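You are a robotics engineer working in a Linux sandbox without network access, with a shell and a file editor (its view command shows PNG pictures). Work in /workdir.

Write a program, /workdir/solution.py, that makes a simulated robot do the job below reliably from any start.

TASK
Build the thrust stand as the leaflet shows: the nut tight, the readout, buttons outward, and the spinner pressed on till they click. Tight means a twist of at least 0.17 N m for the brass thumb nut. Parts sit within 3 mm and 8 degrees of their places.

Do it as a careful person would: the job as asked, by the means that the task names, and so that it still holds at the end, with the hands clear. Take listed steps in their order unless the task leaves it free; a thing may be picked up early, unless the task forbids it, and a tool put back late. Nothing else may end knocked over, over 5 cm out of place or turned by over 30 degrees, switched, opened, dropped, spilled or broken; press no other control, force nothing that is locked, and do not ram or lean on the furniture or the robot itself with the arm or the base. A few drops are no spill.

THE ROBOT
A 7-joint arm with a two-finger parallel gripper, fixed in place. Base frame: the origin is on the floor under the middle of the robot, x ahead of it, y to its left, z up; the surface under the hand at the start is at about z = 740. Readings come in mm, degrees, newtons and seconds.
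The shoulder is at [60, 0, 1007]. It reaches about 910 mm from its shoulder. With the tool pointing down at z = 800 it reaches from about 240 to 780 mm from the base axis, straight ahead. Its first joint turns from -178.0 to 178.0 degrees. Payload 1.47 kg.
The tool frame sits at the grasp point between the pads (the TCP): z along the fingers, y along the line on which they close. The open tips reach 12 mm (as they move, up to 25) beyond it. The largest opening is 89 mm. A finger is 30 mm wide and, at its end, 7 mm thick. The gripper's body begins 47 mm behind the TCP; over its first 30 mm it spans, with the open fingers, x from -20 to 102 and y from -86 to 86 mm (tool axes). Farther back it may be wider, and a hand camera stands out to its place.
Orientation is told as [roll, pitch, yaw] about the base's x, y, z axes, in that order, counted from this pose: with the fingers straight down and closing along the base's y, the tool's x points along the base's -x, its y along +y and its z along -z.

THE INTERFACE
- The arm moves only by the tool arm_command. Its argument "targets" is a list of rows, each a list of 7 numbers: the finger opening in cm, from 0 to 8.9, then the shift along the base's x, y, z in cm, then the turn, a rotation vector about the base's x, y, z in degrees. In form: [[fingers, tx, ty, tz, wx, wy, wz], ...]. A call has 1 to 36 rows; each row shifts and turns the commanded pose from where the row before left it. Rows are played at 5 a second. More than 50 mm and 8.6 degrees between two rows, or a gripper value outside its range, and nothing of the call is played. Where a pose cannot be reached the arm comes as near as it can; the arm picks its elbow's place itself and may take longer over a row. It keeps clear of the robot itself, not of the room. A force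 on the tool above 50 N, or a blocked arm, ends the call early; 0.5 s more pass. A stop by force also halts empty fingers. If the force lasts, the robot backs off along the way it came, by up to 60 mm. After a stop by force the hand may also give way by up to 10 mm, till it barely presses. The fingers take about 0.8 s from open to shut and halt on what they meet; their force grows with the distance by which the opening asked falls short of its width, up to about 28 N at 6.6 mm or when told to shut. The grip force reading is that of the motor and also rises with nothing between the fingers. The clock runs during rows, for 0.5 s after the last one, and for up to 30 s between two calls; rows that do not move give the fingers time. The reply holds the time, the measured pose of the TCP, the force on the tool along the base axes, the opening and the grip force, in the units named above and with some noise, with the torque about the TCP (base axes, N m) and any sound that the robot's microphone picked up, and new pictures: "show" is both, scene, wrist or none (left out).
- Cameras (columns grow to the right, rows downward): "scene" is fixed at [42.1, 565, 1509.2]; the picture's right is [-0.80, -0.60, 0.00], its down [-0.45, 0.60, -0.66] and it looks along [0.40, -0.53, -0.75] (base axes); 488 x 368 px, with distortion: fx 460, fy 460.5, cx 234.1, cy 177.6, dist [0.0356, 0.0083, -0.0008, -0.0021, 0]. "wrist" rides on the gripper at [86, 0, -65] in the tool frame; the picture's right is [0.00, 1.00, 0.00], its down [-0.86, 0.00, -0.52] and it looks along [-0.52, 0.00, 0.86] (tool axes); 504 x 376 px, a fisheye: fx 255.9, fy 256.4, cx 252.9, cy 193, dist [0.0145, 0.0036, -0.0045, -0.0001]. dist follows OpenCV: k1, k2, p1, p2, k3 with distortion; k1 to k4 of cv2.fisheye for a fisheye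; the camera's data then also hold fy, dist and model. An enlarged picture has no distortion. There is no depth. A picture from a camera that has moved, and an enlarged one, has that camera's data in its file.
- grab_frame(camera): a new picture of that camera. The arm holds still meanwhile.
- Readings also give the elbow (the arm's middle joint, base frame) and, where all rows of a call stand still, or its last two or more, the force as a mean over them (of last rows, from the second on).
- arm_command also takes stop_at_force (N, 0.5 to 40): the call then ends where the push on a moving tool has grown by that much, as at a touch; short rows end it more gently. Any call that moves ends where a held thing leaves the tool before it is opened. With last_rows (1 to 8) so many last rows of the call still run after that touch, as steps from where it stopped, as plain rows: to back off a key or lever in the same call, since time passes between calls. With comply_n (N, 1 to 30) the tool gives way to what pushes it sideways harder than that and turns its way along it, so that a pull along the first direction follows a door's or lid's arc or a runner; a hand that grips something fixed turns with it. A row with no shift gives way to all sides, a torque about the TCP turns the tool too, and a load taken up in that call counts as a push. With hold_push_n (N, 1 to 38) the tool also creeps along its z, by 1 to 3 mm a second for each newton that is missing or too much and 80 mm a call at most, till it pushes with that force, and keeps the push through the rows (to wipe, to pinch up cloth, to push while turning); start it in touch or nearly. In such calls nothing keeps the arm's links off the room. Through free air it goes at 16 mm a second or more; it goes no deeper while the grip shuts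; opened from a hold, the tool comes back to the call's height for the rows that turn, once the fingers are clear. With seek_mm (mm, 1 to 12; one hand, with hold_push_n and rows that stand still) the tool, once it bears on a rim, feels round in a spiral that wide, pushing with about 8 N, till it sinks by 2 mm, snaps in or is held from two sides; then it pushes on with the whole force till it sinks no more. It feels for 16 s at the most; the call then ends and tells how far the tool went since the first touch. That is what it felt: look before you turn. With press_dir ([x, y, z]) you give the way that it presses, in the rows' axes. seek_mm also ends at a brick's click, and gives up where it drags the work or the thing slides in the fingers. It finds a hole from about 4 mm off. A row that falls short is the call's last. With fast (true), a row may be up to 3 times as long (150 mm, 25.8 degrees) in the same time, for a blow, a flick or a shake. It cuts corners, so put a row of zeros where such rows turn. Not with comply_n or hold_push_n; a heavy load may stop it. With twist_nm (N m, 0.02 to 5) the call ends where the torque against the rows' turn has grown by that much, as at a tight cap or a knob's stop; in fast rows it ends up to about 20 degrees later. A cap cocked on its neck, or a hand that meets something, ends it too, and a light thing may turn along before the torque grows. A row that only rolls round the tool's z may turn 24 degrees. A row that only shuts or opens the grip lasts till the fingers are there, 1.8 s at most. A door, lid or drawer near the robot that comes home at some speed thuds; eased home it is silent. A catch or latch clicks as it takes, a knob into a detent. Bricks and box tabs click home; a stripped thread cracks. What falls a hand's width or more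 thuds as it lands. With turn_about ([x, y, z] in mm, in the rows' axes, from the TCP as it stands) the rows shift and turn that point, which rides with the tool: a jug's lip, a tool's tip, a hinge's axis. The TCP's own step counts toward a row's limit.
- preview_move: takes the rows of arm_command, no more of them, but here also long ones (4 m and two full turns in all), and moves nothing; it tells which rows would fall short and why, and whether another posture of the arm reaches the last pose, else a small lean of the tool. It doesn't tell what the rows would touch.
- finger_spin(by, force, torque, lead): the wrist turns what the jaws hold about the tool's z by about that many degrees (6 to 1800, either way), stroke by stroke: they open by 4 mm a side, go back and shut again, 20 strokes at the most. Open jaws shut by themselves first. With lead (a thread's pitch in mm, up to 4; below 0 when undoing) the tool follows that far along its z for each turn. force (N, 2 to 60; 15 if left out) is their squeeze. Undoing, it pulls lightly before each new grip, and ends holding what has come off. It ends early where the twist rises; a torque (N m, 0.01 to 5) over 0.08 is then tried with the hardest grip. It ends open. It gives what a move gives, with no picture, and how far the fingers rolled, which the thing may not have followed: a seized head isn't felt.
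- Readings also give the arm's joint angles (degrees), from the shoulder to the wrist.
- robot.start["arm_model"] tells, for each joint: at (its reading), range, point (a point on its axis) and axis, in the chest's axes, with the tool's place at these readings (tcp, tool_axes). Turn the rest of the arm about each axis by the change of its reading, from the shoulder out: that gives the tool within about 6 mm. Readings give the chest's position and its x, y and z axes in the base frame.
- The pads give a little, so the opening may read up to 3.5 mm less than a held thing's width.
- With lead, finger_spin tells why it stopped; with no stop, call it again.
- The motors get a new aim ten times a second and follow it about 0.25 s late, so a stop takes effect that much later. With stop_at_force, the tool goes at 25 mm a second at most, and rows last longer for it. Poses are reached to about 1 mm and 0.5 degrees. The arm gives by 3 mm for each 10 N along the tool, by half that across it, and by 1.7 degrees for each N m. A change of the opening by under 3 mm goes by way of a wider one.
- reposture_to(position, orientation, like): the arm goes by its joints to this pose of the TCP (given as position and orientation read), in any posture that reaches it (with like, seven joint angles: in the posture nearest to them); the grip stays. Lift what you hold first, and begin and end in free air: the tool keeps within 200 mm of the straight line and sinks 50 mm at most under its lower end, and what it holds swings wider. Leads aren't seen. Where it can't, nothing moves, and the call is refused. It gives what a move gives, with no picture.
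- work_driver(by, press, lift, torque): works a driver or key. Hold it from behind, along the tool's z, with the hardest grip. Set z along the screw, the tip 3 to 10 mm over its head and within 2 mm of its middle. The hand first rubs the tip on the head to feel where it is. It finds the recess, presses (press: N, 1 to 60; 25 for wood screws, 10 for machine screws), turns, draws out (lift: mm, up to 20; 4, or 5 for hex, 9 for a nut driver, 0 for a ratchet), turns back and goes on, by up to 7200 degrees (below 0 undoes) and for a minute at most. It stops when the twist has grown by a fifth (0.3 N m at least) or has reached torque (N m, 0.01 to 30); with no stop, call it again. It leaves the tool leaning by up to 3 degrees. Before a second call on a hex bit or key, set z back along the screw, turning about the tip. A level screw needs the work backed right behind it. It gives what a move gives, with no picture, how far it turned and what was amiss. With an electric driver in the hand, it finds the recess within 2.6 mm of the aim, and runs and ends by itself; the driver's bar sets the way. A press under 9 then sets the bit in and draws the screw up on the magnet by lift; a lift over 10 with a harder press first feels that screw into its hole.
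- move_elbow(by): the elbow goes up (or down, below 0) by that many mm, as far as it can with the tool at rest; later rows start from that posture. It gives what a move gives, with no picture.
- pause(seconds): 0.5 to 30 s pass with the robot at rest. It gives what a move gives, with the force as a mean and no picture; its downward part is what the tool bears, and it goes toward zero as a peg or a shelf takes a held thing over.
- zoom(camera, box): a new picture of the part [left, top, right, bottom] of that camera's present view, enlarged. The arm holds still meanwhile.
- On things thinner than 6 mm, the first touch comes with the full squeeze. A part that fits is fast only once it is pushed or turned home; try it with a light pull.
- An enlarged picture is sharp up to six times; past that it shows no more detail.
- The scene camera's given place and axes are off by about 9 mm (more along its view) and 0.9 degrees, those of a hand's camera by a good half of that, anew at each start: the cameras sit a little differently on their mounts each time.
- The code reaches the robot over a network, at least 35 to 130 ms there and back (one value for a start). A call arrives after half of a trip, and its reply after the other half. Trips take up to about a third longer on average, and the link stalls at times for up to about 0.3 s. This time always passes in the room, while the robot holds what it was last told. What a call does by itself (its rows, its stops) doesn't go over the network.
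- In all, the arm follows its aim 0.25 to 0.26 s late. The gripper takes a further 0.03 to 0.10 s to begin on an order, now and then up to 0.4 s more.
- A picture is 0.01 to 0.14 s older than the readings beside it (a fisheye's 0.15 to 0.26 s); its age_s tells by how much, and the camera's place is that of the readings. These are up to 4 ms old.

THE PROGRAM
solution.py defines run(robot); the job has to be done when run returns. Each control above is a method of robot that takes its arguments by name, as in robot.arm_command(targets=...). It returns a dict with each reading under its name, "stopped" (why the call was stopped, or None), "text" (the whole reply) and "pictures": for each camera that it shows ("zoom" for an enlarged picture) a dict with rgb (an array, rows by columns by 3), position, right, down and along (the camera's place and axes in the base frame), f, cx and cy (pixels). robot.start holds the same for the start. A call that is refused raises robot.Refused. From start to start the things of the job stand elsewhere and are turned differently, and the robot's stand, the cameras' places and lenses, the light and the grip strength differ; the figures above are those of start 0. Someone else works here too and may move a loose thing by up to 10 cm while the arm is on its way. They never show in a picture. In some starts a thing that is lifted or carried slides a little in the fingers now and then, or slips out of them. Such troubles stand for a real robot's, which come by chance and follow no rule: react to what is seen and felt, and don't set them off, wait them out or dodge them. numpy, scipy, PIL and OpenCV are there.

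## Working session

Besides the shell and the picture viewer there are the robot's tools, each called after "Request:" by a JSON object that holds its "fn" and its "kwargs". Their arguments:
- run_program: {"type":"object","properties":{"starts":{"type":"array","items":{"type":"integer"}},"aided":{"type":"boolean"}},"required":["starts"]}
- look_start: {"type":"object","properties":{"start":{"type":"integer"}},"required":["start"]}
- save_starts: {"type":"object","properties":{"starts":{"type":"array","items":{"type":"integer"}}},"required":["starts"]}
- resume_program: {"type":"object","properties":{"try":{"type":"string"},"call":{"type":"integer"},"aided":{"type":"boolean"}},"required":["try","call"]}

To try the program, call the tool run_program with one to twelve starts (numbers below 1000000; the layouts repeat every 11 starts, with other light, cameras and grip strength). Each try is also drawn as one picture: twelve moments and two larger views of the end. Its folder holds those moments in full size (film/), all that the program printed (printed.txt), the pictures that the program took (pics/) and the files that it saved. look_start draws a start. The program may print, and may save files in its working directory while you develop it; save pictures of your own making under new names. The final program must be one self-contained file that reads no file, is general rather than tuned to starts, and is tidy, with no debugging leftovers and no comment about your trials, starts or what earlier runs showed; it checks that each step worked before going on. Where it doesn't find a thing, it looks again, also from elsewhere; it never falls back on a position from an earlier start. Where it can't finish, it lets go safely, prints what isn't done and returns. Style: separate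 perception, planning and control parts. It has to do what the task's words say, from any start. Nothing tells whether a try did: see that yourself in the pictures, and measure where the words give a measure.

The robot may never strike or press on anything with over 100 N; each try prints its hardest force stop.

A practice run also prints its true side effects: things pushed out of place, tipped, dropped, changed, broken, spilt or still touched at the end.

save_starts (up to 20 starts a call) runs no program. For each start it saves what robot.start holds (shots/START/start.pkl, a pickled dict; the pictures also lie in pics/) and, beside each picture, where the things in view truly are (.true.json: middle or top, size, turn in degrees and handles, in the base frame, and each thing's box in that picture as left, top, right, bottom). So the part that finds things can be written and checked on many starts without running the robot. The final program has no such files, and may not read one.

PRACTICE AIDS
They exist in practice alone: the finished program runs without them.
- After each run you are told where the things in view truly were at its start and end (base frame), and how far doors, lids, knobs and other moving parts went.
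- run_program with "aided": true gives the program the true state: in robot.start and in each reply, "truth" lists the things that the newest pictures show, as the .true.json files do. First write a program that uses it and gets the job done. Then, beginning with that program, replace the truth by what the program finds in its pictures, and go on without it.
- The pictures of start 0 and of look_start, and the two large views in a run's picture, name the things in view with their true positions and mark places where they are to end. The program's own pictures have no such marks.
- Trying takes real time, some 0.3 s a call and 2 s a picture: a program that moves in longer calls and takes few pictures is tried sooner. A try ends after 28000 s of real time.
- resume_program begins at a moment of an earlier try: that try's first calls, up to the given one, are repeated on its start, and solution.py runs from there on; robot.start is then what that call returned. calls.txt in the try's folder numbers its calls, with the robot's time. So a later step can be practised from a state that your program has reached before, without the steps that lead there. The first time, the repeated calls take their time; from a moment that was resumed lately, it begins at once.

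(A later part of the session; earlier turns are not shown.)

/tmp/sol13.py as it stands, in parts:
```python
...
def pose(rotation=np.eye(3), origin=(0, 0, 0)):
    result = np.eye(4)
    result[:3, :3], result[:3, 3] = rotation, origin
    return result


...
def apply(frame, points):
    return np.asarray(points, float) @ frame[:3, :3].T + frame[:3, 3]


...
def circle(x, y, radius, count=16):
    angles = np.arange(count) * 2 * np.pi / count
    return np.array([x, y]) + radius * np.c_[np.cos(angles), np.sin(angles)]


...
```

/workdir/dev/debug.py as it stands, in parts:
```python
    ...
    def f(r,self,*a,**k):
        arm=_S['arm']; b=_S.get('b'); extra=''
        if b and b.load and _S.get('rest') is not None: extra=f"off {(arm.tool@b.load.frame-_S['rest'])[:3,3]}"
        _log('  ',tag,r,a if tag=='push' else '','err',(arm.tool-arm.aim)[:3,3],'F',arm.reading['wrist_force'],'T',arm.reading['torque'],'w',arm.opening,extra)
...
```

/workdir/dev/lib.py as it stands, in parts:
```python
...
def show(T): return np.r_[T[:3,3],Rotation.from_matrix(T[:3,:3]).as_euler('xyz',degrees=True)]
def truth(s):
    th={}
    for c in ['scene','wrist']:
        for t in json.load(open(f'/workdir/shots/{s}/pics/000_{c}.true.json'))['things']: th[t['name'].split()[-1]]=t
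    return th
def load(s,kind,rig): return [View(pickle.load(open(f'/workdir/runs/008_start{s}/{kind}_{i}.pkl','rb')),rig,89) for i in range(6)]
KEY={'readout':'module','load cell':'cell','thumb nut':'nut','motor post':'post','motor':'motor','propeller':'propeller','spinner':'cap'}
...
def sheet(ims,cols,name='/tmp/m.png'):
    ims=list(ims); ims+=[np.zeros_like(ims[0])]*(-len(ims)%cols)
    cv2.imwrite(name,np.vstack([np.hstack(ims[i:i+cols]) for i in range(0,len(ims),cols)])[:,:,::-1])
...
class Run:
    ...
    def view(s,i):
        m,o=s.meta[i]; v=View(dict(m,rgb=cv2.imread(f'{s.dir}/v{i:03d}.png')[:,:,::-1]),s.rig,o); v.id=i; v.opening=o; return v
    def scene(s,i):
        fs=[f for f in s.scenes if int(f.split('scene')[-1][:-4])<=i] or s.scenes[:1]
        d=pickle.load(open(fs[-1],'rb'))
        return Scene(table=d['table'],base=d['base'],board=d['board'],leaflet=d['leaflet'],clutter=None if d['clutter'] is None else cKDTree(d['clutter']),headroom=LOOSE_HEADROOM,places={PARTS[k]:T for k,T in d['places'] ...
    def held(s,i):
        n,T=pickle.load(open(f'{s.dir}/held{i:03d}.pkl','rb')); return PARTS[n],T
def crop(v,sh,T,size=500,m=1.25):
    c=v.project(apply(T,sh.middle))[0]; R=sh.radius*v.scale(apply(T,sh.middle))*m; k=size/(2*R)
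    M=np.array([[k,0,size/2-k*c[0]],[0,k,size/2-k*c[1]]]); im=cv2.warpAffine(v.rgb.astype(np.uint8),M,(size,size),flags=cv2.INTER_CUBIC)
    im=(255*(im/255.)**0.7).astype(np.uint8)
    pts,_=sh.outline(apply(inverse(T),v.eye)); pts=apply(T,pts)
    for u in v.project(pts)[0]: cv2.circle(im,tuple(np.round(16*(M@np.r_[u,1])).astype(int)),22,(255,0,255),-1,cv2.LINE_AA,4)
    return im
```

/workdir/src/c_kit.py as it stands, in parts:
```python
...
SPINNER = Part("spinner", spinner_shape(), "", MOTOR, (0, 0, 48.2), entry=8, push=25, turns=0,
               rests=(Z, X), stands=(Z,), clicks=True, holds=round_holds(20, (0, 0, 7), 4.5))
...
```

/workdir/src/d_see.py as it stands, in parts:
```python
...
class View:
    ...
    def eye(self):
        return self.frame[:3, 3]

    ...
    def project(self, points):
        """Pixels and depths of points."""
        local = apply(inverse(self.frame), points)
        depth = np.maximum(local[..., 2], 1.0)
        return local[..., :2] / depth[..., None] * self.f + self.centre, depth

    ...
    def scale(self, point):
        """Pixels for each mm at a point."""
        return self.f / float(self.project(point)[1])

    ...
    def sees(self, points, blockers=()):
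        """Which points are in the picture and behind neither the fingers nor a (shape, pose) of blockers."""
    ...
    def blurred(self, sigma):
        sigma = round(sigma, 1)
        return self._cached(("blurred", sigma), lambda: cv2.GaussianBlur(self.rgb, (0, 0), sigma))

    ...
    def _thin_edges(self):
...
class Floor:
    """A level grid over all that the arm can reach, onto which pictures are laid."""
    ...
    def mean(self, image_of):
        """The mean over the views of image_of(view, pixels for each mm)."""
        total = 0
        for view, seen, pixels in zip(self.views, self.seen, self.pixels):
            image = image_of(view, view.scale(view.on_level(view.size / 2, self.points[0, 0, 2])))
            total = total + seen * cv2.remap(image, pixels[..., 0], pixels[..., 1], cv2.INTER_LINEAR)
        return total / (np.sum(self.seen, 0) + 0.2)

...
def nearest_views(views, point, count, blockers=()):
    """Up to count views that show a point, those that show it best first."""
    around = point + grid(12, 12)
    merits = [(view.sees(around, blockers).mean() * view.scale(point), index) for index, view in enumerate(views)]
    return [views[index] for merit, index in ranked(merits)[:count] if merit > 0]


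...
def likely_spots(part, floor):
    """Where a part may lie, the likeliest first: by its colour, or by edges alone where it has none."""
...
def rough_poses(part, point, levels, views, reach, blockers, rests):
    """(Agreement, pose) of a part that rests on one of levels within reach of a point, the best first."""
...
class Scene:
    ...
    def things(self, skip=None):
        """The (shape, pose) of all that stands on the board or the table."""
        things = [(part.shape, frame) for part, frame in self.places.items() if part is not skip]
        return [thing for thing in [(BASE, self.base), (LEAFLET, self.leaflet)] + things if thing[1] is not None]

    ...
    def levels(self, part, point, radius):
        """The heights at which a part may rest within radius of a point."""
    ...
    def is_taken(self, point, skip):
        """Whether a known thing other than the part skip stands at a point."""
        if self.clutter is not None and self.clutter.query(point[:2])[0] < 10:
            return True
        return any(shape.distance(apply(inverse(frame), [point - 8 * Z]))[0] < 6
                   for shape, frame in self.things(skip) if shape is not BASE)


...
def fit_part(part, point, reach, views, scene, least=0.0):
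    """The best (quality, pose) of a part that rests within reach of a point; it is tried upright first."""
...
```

View /workdir/start0/pics/000_scene.png

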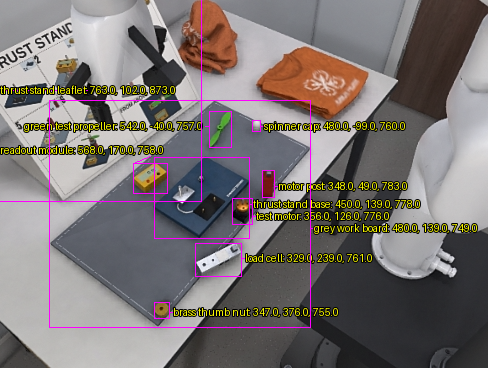

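```bash
cd /workdir; ls runs; ls runs/015_start2 | head -20; cat runs/015_start2/printed.txt | cut -c1-210 | tail -120
```

```text
002_start1
003_start0
004_start0
005_start0
006_start0
007_start0
008_start0
008_start1
008_start10
008_start2
008_start3
008_start4
008_start5
008_start6
008_start7
008_start8
008_start9
009_start0
010_start0
011_start0
012_start0
013_start0
014_start0
015_start1
015_start2
015_start3
015_start4
calls.txt
film
film.png
held105.pkl
held132.pkl
held154.pkl
held186.pkl
held188.pkl
held208.pkl
held232.pkl
held254.pkl
pics
printed.txt
scene052.pkl
scene058.pkl
scene067.pkl
scene080.pkl
scene092.pkl
scene096.pkl
scene119.pkl
[ 104    76 #46]  sight propeller 0.74 [657.   56.5 751.    0.    0.  108.4] 3
[ 110    76 #46]  sight motor post 0.66 [432.6 182.3 749.7  31.7 -89.3 -11.9] 3
[ 116    76 #46]  sight readout 0.59 [494.9 438.5 748.9   0.   -0.  -27.3] 3
[ 123    76 #46]  sight motor 0.48 [493.9   7.  747.9   0.    0.   21.1] 3
[ 124    76 #46]  sight thumb nut 0.69 [559.4 375.2 748.7   0.    0.    0.1] 3
[ 173    76 #46]  sight load cell 0.48 [568.1 465.8 748.8  -0.   -0.   85.2] 3
[ 182    76 #46]  sight spinner 0.44 [448.4 471.6 734.   12.8   5.3  -0.3] 3
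[ 211   114 #52] inspect readout True [493.8 438.3 748.7  -0.   -0.  -27.4] [0.81 0.6 ] [49, 52] 
[ 221   120 #58] inspect load cell True [567.8 465.8 748.5   0.   -0.   84.8] [0.66 0.66] [55, 58] 
[ 236   132 #67] inspect spinner True [457.7 469.1 738.2  14.5 -13.7  -1.6] [0.4  0.45 0.4 ] [61, 64, 67] 
[ 237   132 #67] move readout FIT 38 56.0 tilt 0 0 at [ 0.  0. 29.]
[ 243   137 #71]  confirm True [494.2 438.5 748.   -0.    0.  -27.5] [0.71 0.73 0.81]
[ 246   141 #72]    feel False  err [ 4.41 -5.76 43.58] F [0.4, -0.2, -1.1] T [0.02, 0.03, -0.04] w 55.9 
[ 247   142 #73] TROUBLE the fingers met something on the way to it
readout: the fingers met something on the way to it
[ 253   150 #76] REPOSTURE [ 43.7 -14.9   0.6 110.6  -0.1  84.2   0.2]
[ 267   158 #80] inspect readout False [494.2 438.5 748.   -0.    0.  -27.5] False False 
[ 295   175 #88]  sight readout 0.59 [494.5 382.7 747.6  -0.   -0.  -18.2] 82
[ 298   175 #88]  sight spinner 0.56 [819.7 468.4 756.9 -83.5 -77.9 169.4] 82
[ 315   189 #92] inspect readout True [494.1 383.2 748.3   0.   -0.  -18.2] [0.74 0.79] [90, 92] 
[ 328   198 #96] inspect thumb nut True [559.  375.4 748.3   0.    0.   -0.1] [0.7  0.72] [94, 96] 
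[ 328   198 #96] move readout FIT 38 56.0 tilt 0 0 at [ 0.  0. 29.]
[ 336   204 #99]  confirm True [494.1 383.  748.2   0.   -0.  -18.1] [0.73 0.79 0.81]
[ 339   208 #100]    feel False  err [-0.15  1.35  1.69] F [-0.7, 0.3, 0.2] T [-0.01, -0.02, -0.01] w 56.0 
[ 341   209 #101]    shut 38.0 27.3 [0.1, -0.1, -0.1]
[ 353   215 #104]  base [556.5 231.  748.    0.   -0.  -86.7] [0.13 0.11] 0.59
[ 356   215 #105]  held 105 0.78 0.76 shift [ 0.35 -0.03 -0.36] turn [-0.26 -0.02 -0.04]
[ 359   218 #106]    start off [ 0.2   0.96 14.12] [ 14.  23.  15. 115.  -8.  43. -59.]
[ 362   220 #107]    feel True  err [0. 0. 0.] F [0.2, -2.0, -0.6] T [-0.08, -0.04, -0.01] w 38.0 off [-0.21 -0.44  8.93]
[ 368   223 #109]    push None (9.0, 8) err [0. 0. 0.] F [3.7, 2.5, 0.5] T [0.06, -0.12, 0.0] w 38.0 off [ 0.   -0.37  5.32]
[ 384   232 #110]    note stopped in row 6: it sank and bears again, or is held from two sides; the commanded pose i snap [14.2, 25.0, 14.8, 114.8, -8.6, 42.0, -58.7] 38.0
[ 384   232 #110]    seek None  err [0. 0. 0.] F [1.0, -0.7, -0.2] T [0.12, -0.01, 0.04] w 38.0 off [-0.24 -0.36  0.33]
[ 392   235 #112]    push None (9.0,) err [0. 0. 0.] F [2.8, 1.2, 0.7] T [0.15, -0.12, 0.04] w 38.0 off [-0.24 -0.36  0.33]
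[ 405   247 #119] inspect readout True [521.2 248.9 766.    0.    0.  -87. ] [0.77 0.82] [117, 119] [0.18 0.53 0.35]
[ 415   256 #123] inspect load cell True [567.7 465.9 748.5   0.   -0.   84.9] [0.65 0.64] [121, 123] 
[ 416   256 #123] move load cell FIT 22 40.0 tilt 0 0 at [-24.   0.  30.]
[ 423   262 #126]  confirm True [567.7 465.8 748.5   0.   -0.   84.9] [0.65 0.64 0.67]
[ 426   266 #127]    feel False  err [ 0.55 -0.35 -0.48] F [-0.4, -0.5, 0.2] T [0.05, 0.02, -0.02] w 40.0 
[ 429   268 #128]    shut 21.9 28.3 [0.9, -0.2, -0.3]
[ 453   278 #131]  base [556.7 230.9 748.    0.   -0.  -86.2] [ 0.22 -0.12] 0.57
[ 456   278 #132]  held 132 0.57 0.55 shift [ 0.1   0.11 -0.09] turn [ 0.16 -0.22 -0.13]
[ 459   281 #133]    start off [-0.15 -0.78 38.84] [ 22.  28.   6. 100.  -4.  52. -65.]
[ 470   286 #134]    feel True  err [0. 0. 0.] F [-0.3, 1.5, 0.6] T [0.03, 0.0, 0.0] w 21.9 off [ 0.15 -0.58  0.34]
[ 483   298 #141] inspect load cell True [578.5 239.8 776.1   0.    0.  -86.1] [0.74 0.72] [139, 141] [0.63 0.07 0.07]
[ 492   306 #145] inspect thumb nut True [559.  375.2 748.4   0.   -0.    0.1] [0.65 0.71] [143, 145] 
[ 493   306 #145] move thumb nut FIT 24 42.0 tilt 0 0 at [ 0.  0. 29.]
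[ 500   314 #148]  confirm True [559.  375.2 748.4   0.   -0.    0.1] [0.65 0.71 0.6 ]
[ 502   318 #149]    feel False  err [ 0.5   2.04 -0.74] F [-0.1, -0.5, 0.7] T [-0.02, 0.0, 0.01] w 41.9 
[ 503   319 #150]    shut 22.2 27.9 [0.3, -0.8, 0.2]
[ 515   328 #153]  base [556.3 230.6 748.    0.   -0.  -86.6] [-0.37 -0.29] 0.63
[ 518   328 #154]  held 154 0.56 0.51 shift [-0.95 -0.02  0.63] turn [-0.08 -0.66 -0.  ]
[ 522   330 #155]    start off [ 0.5   0.63 12.9 ] [33. 29. -6. 99.  4. 52. -8.]
[ 527   332 #156]    feel True  err [0. 0. 0.] F [1.1, 0.1, 0.0] T [-0.01, -0.02, 0.01] w 22.2 off [0.14 0.56 0.1 ]
[ 550   344 #163] inspect thumb nut True [575.9 272.2 801.9   0.    0.   -0.2] [0.71 0.7 ] [161, 163] [0.36 5.91 0.  ]
[ 563   356 #166]    feel False  err [-0.36 -1.14 -0.06] F [-0.3, 0.2, 0.3] T [-0.01, -0.03, -0.04] w 36.7 
[ 685   417 #167]    spin False  err [0. 0. 0.] F [-0.4, 0.0, 0.4] T [0.01, -0.04, 0.01] w 35.6 
[ 824   492 #168]    note the twist at the wrist rose to the torque asked for None [34.1, 30.3, -7.5, 100.0, 5.7, 49.6, 61.6] 36.6
[ 824   492 #168]    spin True  err [0. 0. 0.] F [-1.0, -0.3, -0.4] T [-0.01, 0.0, 0.01] w 36.6 
[ 840   504 #175] inspect thumb nut True [576.  271.9 796.1  -0.    0.   -0.4] [0.69 0.66] [173, 175] [0.12 0.08 0.  ]
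[ 853   513 #179] inspect motor post True [432.5 181.8 750.6 -38.9 -90.   58.5] [0.79 0.67] [177, 179] 
[ 858   513 #179] move motor post FIT 22 40.0 tilt 15 75 at [17.  0. 43.]
[ 868   523 #182]  confirm True [ 432.5  181.8  750.7 -116.8  -90.   136.4] [0.79 0.67 0.72]
[ 873   528 #183]    feel True  err [0. 0. 0.] F [0.5, 0.1, 1.6] T [-0.02, 0.0, -0.01] w 40.2 
[ 874   529 #184]    note stopped in row 1: the force on the tool passed its limit at 50 N (the readings are from af None [31.9, 3.4, -9.2, 160.4, -23.8, 1.6, -153.1] 22.2
[ 874   529 #184]    shut 22.2 0.0 [0.0, 0.6, 0.4]
[ 878   531 #185] TROUBLE there is no clear way
motor post: there is no clear way
[ 881   531 #186]  held 186 0.65 0.47 shift [ 0.3  -0.01  0.58] turn [-0.29 -0.29 -0.06]
[ 898   542 #188]  held 188 0.64 0.43 shift [ 0.16 -0.01  0.87] turn [-0.14 -0.12 -0.17]
[ 904   546 #190]    feel True  err [0. 0. 0.] F [0.5, -0.5, 0.7] T [0.01, -0.01, 0.01] w 22.0 
[ 916   558 #195] REPOSTURE [ 48.  -15.1   1.3 110.8   0.3  84.   -0.5]
[ 927   566 #199] inspect motor post True [ 476.5  427.   748.1    0.     0.  -164.3] [0.72 0.71] [197, 199] 
[ 928   566 #199] move motor post FIT 22 40.0 tilt 0 0 at [ 0.  0. 60.]
[ 933   570 #202]  confirm True [ 476.5  427.   748.1   -0.    -0.  -164.4] [0.72 0.71 0.71]
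[ 937   574 #203]    feel False  err [ 0.65  0.64 -0.08] F [0.3, 0.0, 0.8] T [0.03, 0.02, 0.0] w 39.8 
[ 939   575 #204]    shut 22.0 27.9 [0.4, -0.1, 1.1]
[ 952   583 #207]  base [556.2 230.6 748.    0.   -0.  -86.6] [-0.11 -0.02] 0.55
[ 954   583 #208]  held 208 0.57 0.47 shift [ 0.38  0.06 -0.7 ] turn [-0.62 -0.18  0.09]
[ 957   586 #209]    start off [-0.38  1.39 17.03] [ 41.  24. -22. 103.  11.  56.  11.]
[ 960   587 #210]    feel True  err [0. 0. 0.] F [-0.7, 0.0, -0.6] T [-0.03, 0.01, 0.0] w 22.0 off [-0.37  0.89  8.73]
[ 968   591 #212]    push None (9.0, 8) err [0. 0. 0.] F [1.8, 1.1, 2.6] T [0.07, -0.09, 0.04] w 22.0 off [-0.87  0.22 -0.17]
[ 983   603 #219] inspect motor post True [580.3 207.8 795.8   0.   -0.  -86. ] [0.69 0.73] [217, 219] [ 0.37 -0.29  0.1 ]
[ 994   611 #223] inspect motor True [493.2   6.8 747.8  -0.   -0.   21.6] [0.69 0.67] [221, 223] 
[ 995   611 #223] move motor FIT 30 48.0 tilt 0 0 at [ 0.  0. 28.]
[1003   618 #226]  confirm True [493.1   6.8 747.8  -0.   -0.   21.6] [0.69 0.67 0.68]
[1007   622 #227]    feel False  err [ 0.5  -0.74  0.7 ] F [-1.1, 0.8, -0.2] T [0.05, -0.01, 0.0] w 48.0 
[1009   623 #228]    shut 30.0 28.1 [-0.4, -0.3, -0.5]
[1026   631 #231]  base [556.3 230.9 748.    0.   -0.  -86.6] [0.1  0.34] 0.58
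[1028   631 #232]  held 232 0.48 0.49 shift [ 0.2  -0.07 -0.09] turn [-0.1  -0.39 -0.04]
[1031   633 #233]    start off [-0.63 -1.49 15.23] [ 33.  21. -13. 101.   5.  58.  14.]
[1036   636 #234]    feel True  err [0. 0. 0.] F [0.1, 0.9, 0.7] T [0.01, -0.03, 0.0] w 30.0 off [ 0.57 -0.39  0.33]
[1050   648 #241] inspect motor True [581.  208.  855.8  -0.    0.   93.9] [0.65 0.67] [239, 241] [ 0.73 -0.01  0.12]
[1061   658 #245] inspect propeller True [656.7  56.4 751.6   0.    0.  108.4] [0.69 0.64] [243, 245] 
[1061   658 #245] move propeller FIT 14.8 32.8 tilt 0 0 at [ 0.  0. 27.]
[1069   666 #248]  confirm True [656.9  56.4 751.8   0.    0.  108.4] [0.68 0.64 0.7 ]
[1072   670 #249]    feel False  err [-2.03 -0.22  0.8 ] F [0.3, -0.1, 0.6] T [-0.02, -0.01, 0.01] w 32.7 
[1074   671 #250]    shut 15.4 28.1 [3.0, 0.2, -0.5]
[1090   679 #253]  base [556.5 230.5 748.    0.   -0.  -86.6] [ 0.15 -0.41] 0.51
[1093   679 #254]  held 254 0.45 0.44 shift [-0.16  0.   -0.5 ] turn [-0.15  0.41 -0.01]
[1096   682 #255]    start off [-0.34 -0.91 23.64] [ 14.  18.   9.  97.  -3.  65. -70.]
[1103   685 #256]    feel True  err [0. 0. 0.] F [-1.0, -1.1, -0.3] T [-0.02, 0.04, -0.01] w 15.4 off [-0.09 -0.01  0.33]
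[1120   697 #263] inspect propeller True [580.9 208.3 894.    0.   -0.   93.3] [0.67 0.6 ] [261, 263] [0.26 0.5  0.01]
[1120   697 #263] inspect spinner False [819.7 468.4 756.9 -83.5 -77.9 169.4] False False 
[1146   716 #269]  sight spinner 0.41 [599.3 158.8 754.7  90.  -78.   90.9] 265
[1146   716 #269] inspect spinner False [599.3 158.8 754.7  90.  -78.   90.9] False False 
[1152   716 #269]  sight spinner 0.36 [686.2 492.4 739.2   3.5 -78.  -90. ] 265
[1187   753 #276] inspect spinner False [686.2 492.4 739.2   3.5 -78.  -90. ] False False 
[1259   794 #296]  sight spinner 0.38 [ 434.4  466.5  742.1  -30.7  -67.  -145.1] 278
[1306   828 #302] inspect spinner False [ 434.4  466.5  742.1  -30.7  -67.  -145.1] False False 
[1315   828 #302]  sight spinner 0.35 [468.3 -15.8 748.4  90.  -89.9  91.8] 278
[1340   848 #306] inspect spinner False [468.3 -15.8 748.4  90.  -89.9  91.8] False False 
[1347   848 #306]  sight spinner 0.31 [725.2  -3.8 740.2 -12.8 -17.2   2.3] 278
[1385   875 #313] inspect spinner False [725.2  -3.8 740.2 -12.8 -17.2   2.3] False False 
[1453   912 #332]  sight spinner 0.45 [815.  452.7 744.8   4.4  11.9  -0.1] 315
[1454   912 #332] inspect spinner False [815.  452.7 744.8   4.4  11.9  -0.1] False False 
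[1464   912 #332]  sight spinner 0.4 [478.7 -17.5 745.6   4.7 -18.4   0.3] 315
[1508   950 #338] inspect spinner False [478.7 -17.5 745.6   4.7 -18.4   0.3] False False 
[1515   950 #338]  sight spinner 0.39 [ 433.7  465.3  742.4  -22.1  -66.  -144.2] 315
Stopped: the spinner is not to be found.
Not done: spinner
```

```bash
cd /workdir; cat > /tmp/a.py <<'E'
exec(open('/workdir/dev/lib.py').read())
R=Run('015_start2'); print(sorted(R.meta)[:30])
for s in range(11):
    t=truth(s); print(s,{k:np.round(v['centre'] if 'centre' in v else v.get('top'),0).tolist() for k,v in t.items() if k in('cap','board','base')}, [k for k in t if k not in KEY.values()])
sc=R.scene(52)
ids=[i for i in sorted(R.meta) if i<30]
vs=[R.view(i) for i in ids]
p=np.array([622,-72,752.])
T=pose(np.eye(3),(622,-72,740))
ims=[]
for v in vs:
    if v.sees(p)[0]:
        c=v.project(p)[0]; print(v.id,c,v.scale(p))
        im=v.rgb.astype(np.uint8).copy(); cv2.circle(im,tuple(np.round(c).astype(int)),25,(255,0,255),1); ims.append(im)
sheet(ims,3)
print(sc.is_taken(np.array([622,-72,760.]),SPINNER), sc.clutter.query([622,-72]) if sc.clutter else None)
fl=Floor(vs,760,sc.things()[:2])
sp=likely_spots(SPINNER,fl); print(len(sp))
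for q in sp[:40]: print(q, sc.is_taken(q,SPINNER))
E
OMP_NUM_THREADS=1 python3 /tmp/a.py
```

```text
[3, 6, 8, 10, 13, 16, 19, 22, 25, 27, 29, 32, 35, 38, 41, 43, 46, 49, 52, 55, 58, 61, 64, 67, 71, 78, 80, 82, 84, 86]
0 {'base': [450.0, 139.0, 778.0], 'cap': [480.0, -99.0, 760.0], 'board': [480.0, 139.0, 749.0]} ['base', 'board', 'leaflet']
1 {'base': [530.0, 181.0, 778.0], 'cap': [564.0, -115.0, 752.0], 'board': [560.0, 180.0, 749.0]} ['base', 'board']
2 {'base': [556.0, 230.0, 778.0], 'cap': [622.0, -72.0, 752.0], 'board': [586.0, 232.0, 749.0]} ['base', 't-shirt', 'board']
3 {'base': [554.0, 227.0, 778.0], 'cap': [699.0, 78.0, 760.0], 'board': [584.0, 227.0, 749.0]} ['base', 'board']
4 {'base': [483.0, 261.0, 778.0], 'cap': [474.0, 371.0, 760.0], 'board': [513.0, 260.0, 749.0]} ['base', 'board']
5 {'base': [488.0, 134.0, 778.0], 'cap': [400.0, 229.0, 760.0], 'board': [518.0, 133.0, 749.0]} ['base', 'board']
6 {'base': [642.0, 218.0, 778.0], 'cap': [541.0, 311.0, 760.0], 'board': [672.0, 219.0, 749.0]} ['base', 'board', 't-shirt']
7 {'base': [590.0, 185.0, 778.0], 'cap': [783.0, 41.0, 752.0], 'board': [620.0, 185.0, 749.0]} ['base', 'board']
8 {'base': [440.0, 135.0, 778.0], 'cap': [446.0, -18.0, 760.0], 'board': [470.0, 135.0, 749.0]} ['base', 't-shirt', 'board']
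9 {'base': [545.0, 90.0, 778.0], 'cap': [438.0, 137.0, 760.0], 'board': [575.0, 91.0, 749.0]} ['base', 'board', 'leaflet', 't-shirt']
10 {'base': [440.0, 85.0, 778.0], 'cap': [306.0, -26.0, 752.0], 'board': [470.0, 85.0, 749.0]} ['base', 't-shirt', 'board', 'leaflet']
3 [110.36 411.87] 0.8881524301179734
6 [372.67 327.18] 0.9128136417968077
8 [242.27 435.69] 0.8819525400326541
27 [192.61 389.13] 0.8980766100537915
29 [151.83 247.45] 0.9434441764288286
False (38.05259518088089, 1644)
168
[490.   5. 760.] True
[510. 435. 760.] True
[590. 485. 760.] False
[ 540. -195.  760.] True
[ 505. -235.  760.] True
[790.  60. 760.] True
[560. 370. 760.] True
[ 955. -160.  760.] True
[ 780. -125.  760.] True
[445. 470. 760.] False
[570. 425. 760.] True
[625. -70. 760.] False
[700. 485. 760.] False
[660.  55. 760.] True
[730. -10. 760.] False
[430. 175. 760.] True
[ 555. -240.  760.] True
[375. 165. 760.] True
[ 650. -135.  760.] True
[ 925. -125.  760.] True
[230. 180. 760.] False
[125.   0. 760.] False
[675.   0. 760.] True
[ 660. -270.  760.] True
[645. 875. 760.] False
[800. 160. 760.] True
[800. 260. 760.] True
[ 885. -135.  760.] True
[ 240. -125.  760.] False
[810. 455. 760.] True
[1015.  640.  760.] False
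[ 450. -165.  760.] True
[ 310. -170.  760.] False
[ 895. -290.  760.] True
[650. 645. 760.] False
[805. 195. 760.] True
[ 855. -215.  760.] True
[620. 150. 760.] False
[515. 645. 760.] False
[455. 675. 760.] False
```

View /tmp/m.png

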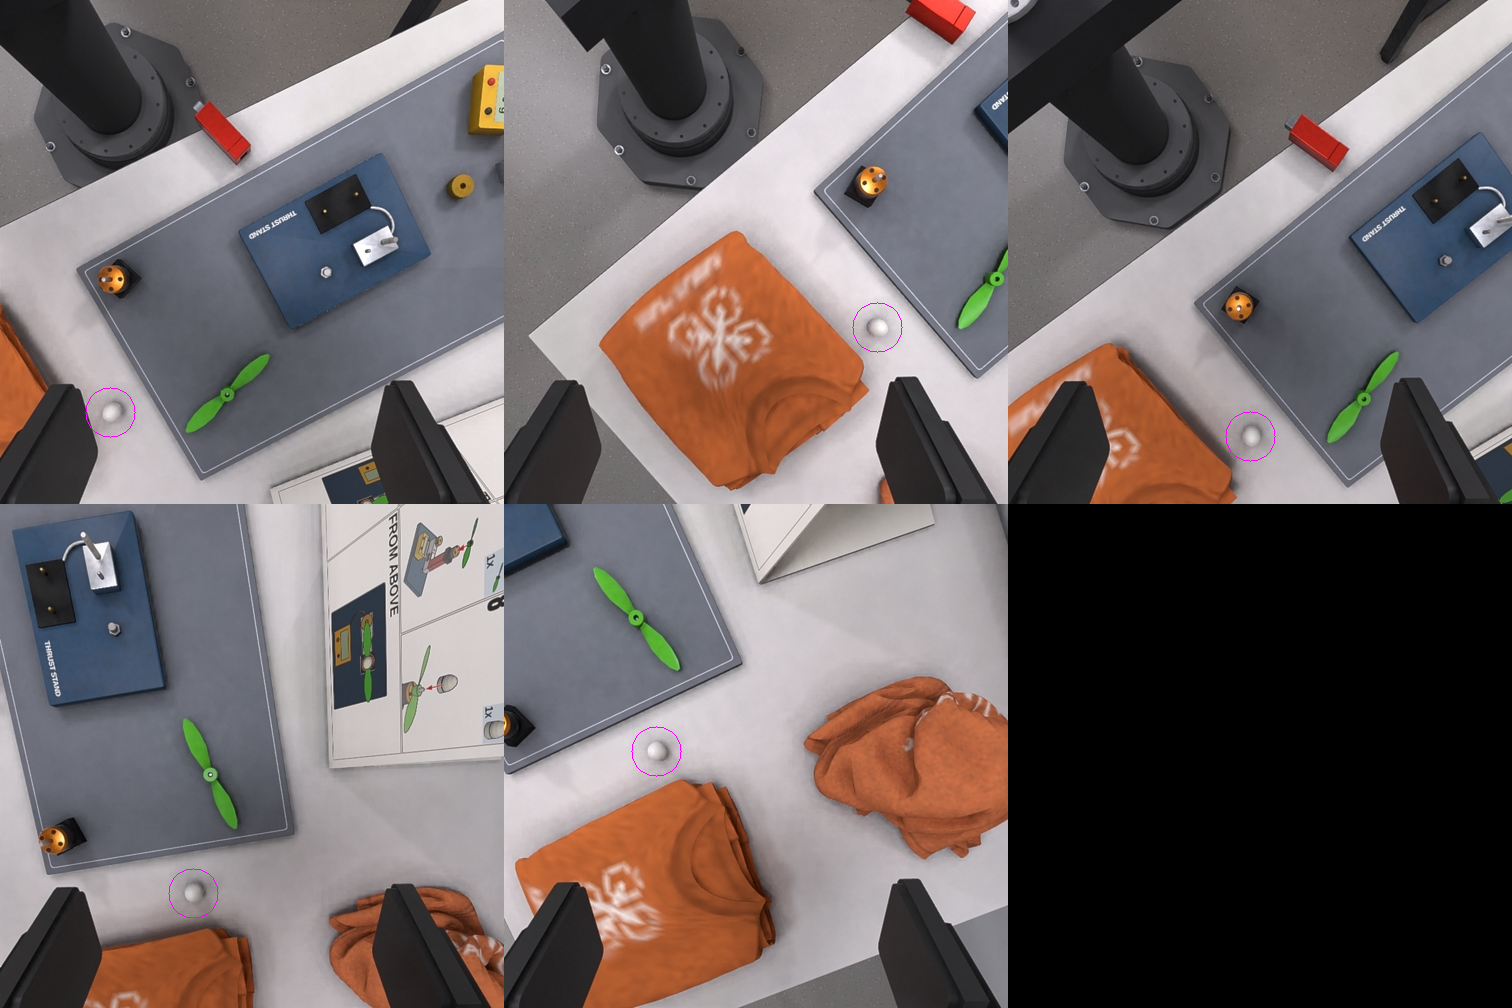

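```bash
cd /workdir; cat > /tmp/a.py <<'E'
exec(open('/workdir/dev/lib.py').read())
R=Run('015_start2')
sc=R.scene(52); del sc.places[SPINNER]
vs=[R.view(i) for i in sorted(R.meta) if i<30]
spot=np.array([625,-70,760.])
views=nearest_views(vs,spot,3,sc.things(SPINNER)); print([v.id for v in views])
print(sc.levels(SPINNER,spot,25))
r=rough_poses(SPINNER,spot,sc.levels(SPINNER,spot,25),views,14,sc.things(SPINNER),(Z,)); print(r[0][0],show(r[0][1]))
q,T=fit_part(SPINNER,spot,14,views,sc); print(q,show(T))
T=r[0][1]
ims=[]
for v in views:
    ims.append(crop(v,SPINNER.shape,T,400,2.2))
for v in views:
    e=v._thin_edges()[...,0]; c=v.project(apply(T,SPINNER.shape.middle))[0].astype(int)
    ims.append(np.dstack([cv2.resize((255*e[c[1]-30:c[1]+30,c[0]-30:c[0]+30]).astype(np.uint8),(400,400),interpolation=0)]*3))
    g=v.blurred(1.0).mean(2); print(np.round(g[c[1],c[0]-20:c[0]+21]).astype(int))
sheet(ims,3)
E
OMP_NUM_THREADS=1 python3 /tmp/a.py
```

```text
[29, 6, 27]
[np.float64(739.991443204803)]
0.5761247221201716 [622.72 -70.   739.99   0.     0.     0.  ]
0.3382230753469857 [623.69 -69.25 737.62   0.     0.     0.21]
[211 211 211 210 210 208 206 204 201 197 194 196 208 227 238 242 243 242 239 232 225 218 211 204 197 189 180 170 159 147 132 121 118 128 143 157 168
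 176 183 188 192]
[196 195 195 193 190 183 173 159 141 130 133 146 162 176 190 201 211 219 227 235 243 249 252 254 254 253 249 242 230 215 203 201 205 209 212 215 218
 219 221 221 221]
[172 171 169 168 166 165 164 162 159 155 152 153 162 178 190 195 198 199 199 196 191 185 178 171 164 156 148 138 125 113 103  95  91  98 112 125 133
 138 140 142 143]
```

View /tmp/m.png

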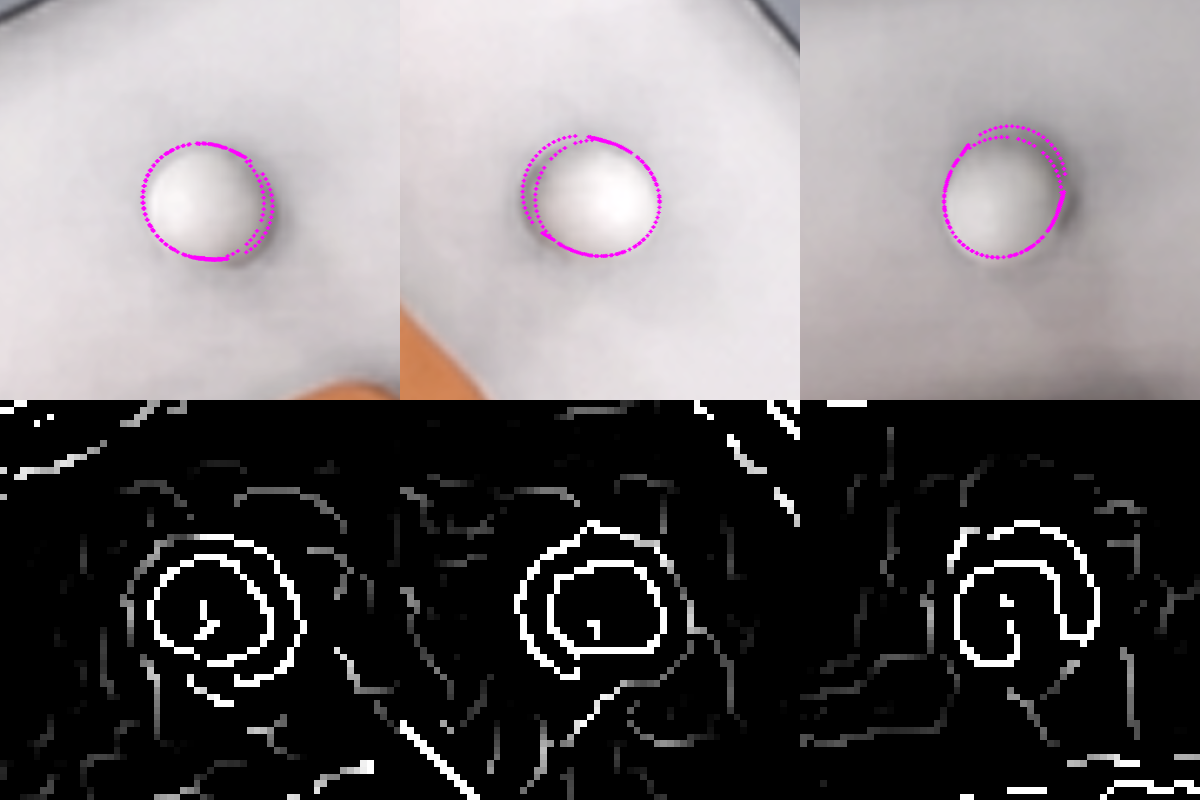

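```bash
cd /workdir; grep -v -E "sight|flat|calib" runs/015_start3/printed.txt | grep -E "TROUBLE|note|move|held|inspect|shut|Stopped|Not done|PRESS" | cut -c1-190 | head -120
```

```text
[ 194   108 #38] inspect readout True [439.8 325.3 747.1   0.1 -14.1   0. ] [0.8  0.79] [36, 38] 
[ 195   108 #38] move readout FIT 38 56.0 tilt 14 0 at [ 0.  0. 29.]
[ 206   120 #43]    shut 37.9 27.9 [-0.4, 0.9, -0.4]
[ 222   127 #47]  held 47 0.74 0.68 shift [-0.16  0.11 -0.26] turn [-0.21 -0.09 -0.23]
[ 255   142 #52]    note stopped in row 6: it sank and bears again, or is held from two sides; the commanded pose i snap [59.8, 28.0, -33.4, 115.7, 22.2, 42.4, 102.0] 37.9
[ 280   158 #61] inspect readout True [519.9 247.  765.7   0.    0.  -88.9] [0.73 0.83] [59, 61] [0.29 0.44 0.01]
[ 295   167 #65] inspect load cell True [538.8 396.9 748.    0.    0.  -86.8] [0.69 0.74] [63, 65] 
[ 297   167 #65] move load cell FIT 22 40.0 tilt 0 0 at [-24.   0.  30.]
[ 311   179 #70]    shut 22.0 27.6 [-0.3, -0.2, 0.3]
[ 321   184 #72]    note stopped in row 9: the held thing left the tool; the commanded pose is now the measured one None [38.7, 33.0, -3.7, 90.1, 1.8, 56.8, -57.4] 0.1
[ 321   184 #72] TROUBLE stopped in row 9: the held thing left the tool; the commanded pose is now the measured one
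load cell: stopped in row 9: the held thing left the tool; the commanded pose is now the measured one
[ 352   204 #80] inspect load cell False [557.  332.4 739.7   0.    0.    0. ] False False 
[ 410   248 #88] inspect load cell True [539.5 396.1 748.8   0.   -0.  -86.6] [0.72 0.6 ] [86, 88] 
[ 411   248 #88] move load cell FIT 22 40.0 tilt 0 0 at [-24.   0.  30.]
[ 427   264 #94]    shut 22.0 28.1 [-0.2, 1.0, -0.3]
[ 431   267 #95]    note stopped in row 9: the held thing left the tool; the commanded pose is now the measured one None [51.2, 41.2, -13.5, 83.2, 10.7, 56.7, 122.0] 0.1
[ 431   267 #95] TROUBLE stopped in row 9: the held thing left the tool; the commanded pose is now the measured one
load cell: stopped in row 9: the held thing left the tool; the commanded pose is now the measured one
[ 445   278 #102] inspect load cell True [537.6 401.9 747.8  -0.   -0.  -86.8] [0.67 0.71] [100, 102] 
[ 446   278 #102] move load cell FIT 22 40.0 tilt 0 0 at [-24.   0.  30.]
[ 459   292 #107]    shut 22.0 27.9 [0.1, -0.1, -0.2]
[ 478   299 #111]  held 111 0.56 0.53 shift [-0.25  0.1  -0.13] turn [ 0.02 -0.25 -0.02]
[ 507   321 #122] inspect load cell True [576.1 235.8 775.8   0.    0.  -88.9] [0.77 0.71] [120, 122] [0.21 0.1  0.09]
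[ 517   330 #126] inspect thumb nut True [468.9 532.4 740.   -0.   -0.    0.4] [0.72 0.71] [124, 126] 
[ 518   330 #126] move thumb nut FIT 24 42.0 tilt 0 0 at [ 0.  0. 29.]
[ 538   344 #131]    shut 23.2 27.6 [0.1, 0.2, 0.3]
[ 559   351 #135]  held 135 0.57 0.08 shift [-0.66  0.19  2.83] turn [-0.05 -0.15  0.  ]
[ 589   367 #144] inspect thumb nut True [575.7 268.1 801.7  -0.   -0.   -0.1] [0.71 0.7 ] [142, 144] [0.37 5.99 0.  ]
[ 875   511 #149]    note the twist at the wrist rose to the torque asked for None [34.1, 30.3, -8.0, 100.1, 6.3, 49.9, 67.0] 35.3
[ 891   523 #156] inspect thumb nut True [575.8 268.  795.6  -0.    0.   -0.4] [0.61 0.67] [154, 156] [ 0.48 -0.09  0.  ]
[ 905   533 #160] inspect motor post True [699.6 343.  747.3  -0.   -0.   62.5] [0.61 0.69] [158, 160] 
[ 906   533 #160] move motor post DOWN [481.6 427.1 747.7   0.    0.  165.4] 22 40.0 tilt 8 8 at [ 0.  2. 60.]
[ 924   550 #166]    shut 22.1 28.0 [-0.5, -1.3, 0.3]
[ 936   558 #168]    note stopped in row 24: the held thing left the tool; the commanded pose is now the measured on None [38.1, 36.3, -1.8, 87.4, 0.9, 52.1, 19.9] 0.0
[ 936   558 #168] TROUBLE stopped in row 24: the held thing left the tool; the commanded pose is now the measured one
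motor post: stopped in row 24: the held thing left the tool; the commanded pose is now the measured one
[ 950   570 #175] inspect motor post False [580.2 385.5 739.7   0.    0.    0. ] False False 
[ 988   596 #187] inspect motor post True [ 615.2  365.3  758.8 -171.2  -90.   -46.5] [0.64 0.75] [185, 187] 
[ 989   596 #187] move motor post FIT 22 40.0 tilt 8 83 at [17.  0. 41.]
[1005   612 #192]    shut 21.8 27.5 [0.3, -0.4, 1.6]
[1021   622 #195] TROUBLE the base is no longer where it was
[1023   622 #196]  held 196 0.63 0.58 shift [-0.62  0.09  0.16] turn [ 0.24  0.05 -0.09]
[1027   622 #196] TROUBLE there is no clear way
[1048   642 #204] inspect motor post True [576.8 204.3 796.    0.   -0.  -89.1] [0.73 0.72] [202, 204] [0.45 0.22 0.2 ]
[1059   652 #208] inspect motor True [712.6  24.4 747.9  -0.   -0.   42.6] [0.68 0.69] [206, 208] 
[1071   661 #212] inspect propeller True [647.3  49.4 751.8  -0.    0.  105.9] [0.66 0.65] [210, 212] 
[1085   671 #216] inspect spinner True [699.7  79.2 747.8  -0.    0.   -1.3] [0.74 0.69] [214, 216] 
[1086   671 #216] move motor FIT 30 48.0 tilt 0 0 at [ 0.  0. 28.]
[1103   685 #221]    shut 30.0 27.5 [-0.6, -0.7, 0.2]
[1125   693 #225]  held 225 0.51 0.49 shift [ 0.32  0.15 -0.02] turn [ 0.09 -0.75 -0.11]
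[1155   713 #236] inspect motor True [575.8 203.8 855.4  -0.   -0.   91. ] [0.67 0.62] [234, 236] [ 1.16 -0.61  0.01]
[1166   722 #240] inspect propeller True [646.8  49.3 751.8  -0.   -0.  106. ] [0.7 0.6] [238, 240] 
[1166   722 #240] move propeller FIT 14.8 32.8 tilt 0 0 at [ 0.  0. 27.]
[1179   733 #245]    shut 14.9 28.0 [0.1, -0.1, -0.9]
[1195   741 #249]  held 249 0.25 0.08 shift [ 12.11   0.02 -11.96] turn [ 0.18 14.81  0.44]
[1195   741 #249] TROUBLE it has slid too far in the fingers
[1197   741 #250]  held 250 0.25 0.23 shift [-0.17 -0.05  0.12] turn [ 0.16 -0.77  0.21]
[1217   756 #257] inspect propeller True [575.7 204.1 893.5  -0.   -0.  -93.6] [0.66 0.55] [255, 257] [0.31 0.36 4.73]
[1233   767 #262] inspect spinner True [699.4  79.2 747.8   0.    0.   -0.8] [0.7  0.61] [259, 262] 
[1234   767 #262] move spinner FIT 20 38.0 tilt 0 0 at [ 0.  0. 27.]
[1249   780 #267]    shut 19.4 28.3 [-0.7, 0.3, -0.1]
[1267   787 #271]  held 271 0.46 0.23 shift [-1.83  0.39  0.87] turn [ 0.18 -0.46  0.  ]
[1364   819 #280]  held 280 0.49 0.49 shift [-0.02 -0.17  0.05] turn [ 0.06 -0.    0.  ]
[1454   849 #289]  held 289 0.48 0.48 shift [ 0.02 -0.2   0.04] turn [ 0.04 -0.12 -0.  ]
[1540   880 #297] TROUBLE it does not slide on
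[1542   880 #298]  held 298 0.47 0.47 shift [ 0.08 -0.22 -0.03] turn [ 0.01 -0.33 -0.  ]
[1556   887 #300]  held 300 0.62 0.59 shift [ 0.52 -0.22 -0.63] turn [ 0.06 -0.28  0.  ]
[1584   905 #310] inspect spinner True [609.9  29.5 747.5  -0.    0.  -27.5] [0.63 0.61] [308, 310] 
[1584   905 #310] move spinner FIT 20 38.0 tilt 0 0 at [ 0.  0. 27.]
[1599   916 #315]    shut 19.9 27.9 [-0.8, -0.3, 0.0]
[1615   924 #319]  held 319 0.79 0.03 shift [17.06  0.13  1.88] turn [  0.   -31.14   0.  ]
[1740   956 #328]  held 328 0.62 0.55 shift [ 3.32 -0.24 -1.47] turn [0.23 9.98 0.12]
[1856   986 #337]  held 337 0.68 0.65 shift [-1.46 -0.09  2.49] turn [ 0.18 -2.45  0.09]
[1879   996 #342]    note  snap [38.6, 2.7, -15.0, 131.5, -24.1, 22.8, 42.8] 18.7
[1901  1010 #350] inspect spinner True [576.9 203.8 904.4  -0.    0.    0.7] [0.66 0.76] [348, 350] [1.07 0.8  0.  ]
```

```bash
cd /workdir; sed -n 68,80p runs/015_start2/calls.txt | cut -c1-420; tail -22 runs/015_start1/printed.txt | cut -c1-200
```

```text
68 135.0 s arm_command
69 136.4 s arm_command
70 137.3 s move_elbow
71 137.4 s zoom
72 140.8 s arm_command
73 141.9 s arm_command
74 142.9 s arm_command
75 146.7 s arm_command
76 149.5 s reposture_to
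77 152.6 s arm_command
78 152.7 s zoom
79 157.7 s arm_command
80 157.8 s zoom
[1155   727 #244] move NONE
[1155   727 #244] TROUBLE there is no way to take it
motor: there is no way to take it
[1170   744 #249] inspect motor True [ 550.3   75.8  763.5  176.9  -87.1 -167.1] [0.48 0.59] [247, 249] 
[1178   744 #249] move NONE
[1178   744 #249] TROUBLE there is no way to take it
motor: there is no way to take it
[1195   761 #254] inspect motor True [ 550.3   76.   763.8 -176.8  -87.5 -173.4] [0.59 0.51] [252, 254] 
[1204   761 #254] move NONE
[1204   761 #254] TROUBLE there is no way to take it
motor: there is no way to take it
[1224   780 #259] inspect motor True [ 550.3   76.1  764.  -179.1  -87.4 -171.1] [0.48 0.58] [257, 259] 
[1234   780 #259] move NONE
[1234   780 #259] TROUBLE there is no way to take it
motor: there is no way to take it
[1253   799 #264] inspect motor True [ 550.3   75.9  763.8 -179.6  -87.4 -170.6] [0.59 0.51] [262, 264] 
[1262   799 #264] move NONE
[1262   799 #264] TROUBLE there is no way to take it
motor: there is no way to take it
[1272   811 #265] TROUBLE the motor would not go on
Stopped: the motor would not go on.
Not done: motor, propeller, spinner
```

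```bash
cd /workdir; cat > /tmp/a.py <<'E'
exec(open('/workdir/dev/lib.py').read())
R=Run('015_start2')
for i in (64,67,71,78): print(i,show(R.view(i).tool))
E
OMP_NUM_THREADS=1 python3 /tmp/a.py; grep -n "move_elbow" runs/01[35]*/calls.txt | wc -l;  grep -n "move_elbow" runs/01[35]*/calls.txt | head -30; sed -n 60,68p runs/015_start2/calls.txt; python3 - <<'E'
import pickle
s=pickle.load(open('/workdir/shots/2/start.pkl','rb'))
print(s.keys()); print(s['arm_model']['range']); print(s['text'][:1500])
E
```

```text
64 [500.06 432.18 864.71 179.69  10.11 -32.11]
67 [ 499.18  431.07  865.59 -179.85    9.87  -29.99]
71 [ 501.29  431.21  863.11 -177.55    8.52  -15.5 ]
78 [ 505.4   451.84  867.39 -179.65   11.93   45.42]
27
runs/013_start0/calls.txt:53:53 125.7 s move_elbow
runs/013_start0/calls.txt:95:95 212.2 s move_elbow
runs/013_start0/calls.txt:100:100 222.2 s move_elbow
runs/015_start2/calls.txt:2:2 4.2 s move_elbow
runs/015_start2/calls.txt:5:5 10.2 s move_elbow
runs/015_start2/calls.txt:12:12 20.7 s move_elbow
runs/015_start2/calls.txt:15:15 23.9 s move_elbow
runs/015_start2/calls.txt:18:18 26.6 s move_elbow
runs/015_start2/calls.txt:21:21 31.8 s move_elbow
runs/015_start2/calls.txt:24:24 36.1 s move_elbow
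runs/015_start2/calls.txt:31:31 52.3 s move_elbow
runs/015_start2/calls.txt:34:34 56.4 s move_elbow
runs/015_start2/calls.txt:37:37 61.8 s move_elbow
runs/015_start2/calls.txt:40:40 67.3 s move_elbow
runs/015_start2/calls.txt:45:45 75.8 s move_elbow
runs/015_start2/calls.txt:48:48 109.3 s move_elbow
runs/015_start2/calls.txt:51:51 114.3 s move_elbow
runs/015_start2/calls.txt:54:54 118.3 s move_elbow
runs/015_start2/calls.txt:57:57 120.5 s move_elbow
runs/015_start2/calls.txt:60:60 124.7 s move_elbow
runs/015_start2/calls.txt:63:63 127.5 s move_elbow
runs/015_start2/calls.txt:66:66 132.0 s move_elbow
runs/015_start2/calls.txt:70:70 137.3 s move_elbow
runs/015_start2/calls.txt:325:325 899.5 s move_elbow
runs/015_start3/calls.txt:91:91 259.3 s move_elbow
runs/015_start3/calls.txt:261:261 766.7 s move_elbow
runs/015_start4/calls.txt:106:106 268.2 s move_elbow
60 124.7 s move_elbow
61 124.8 s zoom
62 126.6 s arm_command
63 127.5 s move_elbow
64 127.5 s zoom
65 131.0 s arm_command
66 132.0 s move_elbow
67 132.0 s zoom
68 135.0 s arm_command
dict_keys(['stopped', 'text', 't', 'position', 'orientation', 'wrist_force', 'torque', 'gripper_width', 'grasp_force', 'joint angles', 'elbow', 'chest position', 'chest axes', 'pictures', 'arm_model'])
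[[-175.0, 175.0], [-116.0, 118.0], [-175.0, 175.0], [-3.0, 181.0], [-175.0, 175.0], [-95.0, 178.0], [-175.0, 175.0]]
t: 0.0
position: [389.8, 36.5, 1093.9]
orientation: [0.0, 0.0, 0.0]
wrist_force: [0.1, -1.0, 0.1]
torque: [0.01, 0.02, 0.03]
gripper_width: 88.8
grasp_force: 0.0
joint angles: [75.8, -47.1, -43.3, 120.4, -30.4, 96.7, -140.7]
elbow: [47.6, -193.9, 1237.0]
chest position: [-0.0, 0.0, 1007.1]
chest axes: [[1.0, 0.0, 0.0], [0.0, 1.0, 0.0], [0.0, 0.0, 1.0]]
```

```bash
cd /workdir; cat > /tmp/a.py <<'E'
exec(open('/workdir/dev/lib.py').read())
ims=[]
for run,ids in (('015_start3',(135,249,271,300,319,328,337)),('015_start1',None)):
    R=Run(run)
    if ids is None: ids=[int(f[-7:-4]) for f in sorted(glob.glob(R.dir+'/held*.pkl'))][-3:]
    for i in ids:
        v=R.view(i); p,T=R.held(i); im=crop(v,p.shape,T,330,1.7 if p.shape.radius<40 else 0.9); cv2.putText(im,f'{run[-1]} {i}',(5,20),0,.7,(255,255,0),2); ims.append(im)
sheet(ims,5)
E
OMP_NUM_THREADS=1 python3 /tmp/a.py; sed -n '/#315/,/#350/p' runs/015_start3/printed.txt | cut -c1-180
```

```text
[1599   916 #315]    shut 19.9 27.9 [-0.8, -0.3, 0.0]
[1613   924 #318]  base [553.9 227.9 747.7   0.   -0.  -88.9] [-0.28  0.04] 0.54
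[1615   924 #319]  held 319 0.79 0.03 shift [17.06  0.13  1.88] turn [  0.   -31.14   0.  ]
[1620   927 #320]    start off [ 0.21  0.13 13.51] [ 42.  -0. -19. 134. -33.  21.  51.]
[1624   929 #321]    feel True  err [0. 0. 0.] F [0.4, 0.7, 1.5] T [-0.01, -0.05, -0.01] w 19.1 off [-0.09 -0.17 11.21]
[1638   932 #323]    push None (9.0, 9) err [0. 0. 0.] F [0.2, -0.4, 0.8] T [-0.02, 0.01, 0.02] w 19.1 off [-0.61 -0.26  5.3 ]
[1715   950 #324]    seek None  err [ 3.2  2.  -0.3] F [-1.0, -0.8, 7.6] T [-0.01, -0.15, 0.0] w 19.1 off [2.77 1.97 5.25]
[1730   953 #326]    push None (9.0,) err [0. 0. 0.] F [-1.4, -0.1, 2.4] T [0.0, -0.05, -0.01] w 19.1 off [1.32 0.66 5.14]
[1740   956 #328]  held 328 0.62 0.55 shift [ 3.32 -0.24 -1.47] turn [0.23 9.98 0.12]
[1744   958 #329]    start off [ 0.13  0.45 11.72] [ 40.   2. -16. 127. -14.  33.  33.]
[1752   960 #330]    feel True  err [0. 0. 0.] F [-0.6, -0.1, 1.2] T [0.01, 0.0, 0.01] w 19.1 off [0.93 0.25 6.46]
[1766   963 #332]    push None (9.0, 8) err [0. 0. 0.] F [0.3, 0.3, 2.5] T [0.05, -0.04, 0.03] w 19.1 off [0.5  0.2  6.24]
[1836   980 #333]    seek None  err [ 1.6  0.4 -1.5] F [-0.9, -0.2, 8.3] T [-0.08, -0.12, -0.01] w 19.1 off [2.34 0.61 5.06]
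[1849   984 #335]    push None (9.0,) err [0. 0. 0.] F [-0.2, 0.5, 2.4] T [0.02, -0.08, 0.03] w 19.1 off [0.37 0.16 6.23]
[1856   986 #337]  held 337 0.68 0.65 shift [-1.46 -0.09  2.49] turn [ 0.18 -2.45  0.09]
[1859   989 #338]    start off [-0.09  0.18 12.61] [ 39.   1. -14. 128. -18.  30.  37.]
[1863   991 #339]    feel True  err [0. 0. 0.] F [0.0, -0.3, 0.4] T [0.01, -0.01, -0.02] w 19.1 off [0.48 0.54 3.9 ]
[1873   994 #341]    push None (9.0, 7) err [0. 0. 0.] F [-0.1, -0.1, 2.5] T [0.02, -0.01, 0.05] w 19.1 off [ 0.96 -0.06  3.49]
[1879   996 #342]    note  snap [38.6, 2.7, -15.0, 131.5, -24.1, 22.8, 42.8] 18.7
[1884   998 #343]    push None (25,) err [0. 0. 0.] F [0.9, 0.8, 3.5] T [0.06, -0.16, 0.01] w 18.3 off [ 0.2   0.04 -4.44]
[1901  1010 #350] inspect spinner True [576.9 203.8 904.4  -0.    0.    0.7] [0.66 0.76] [348, 350] [1.07 0.8  0.  ]
```

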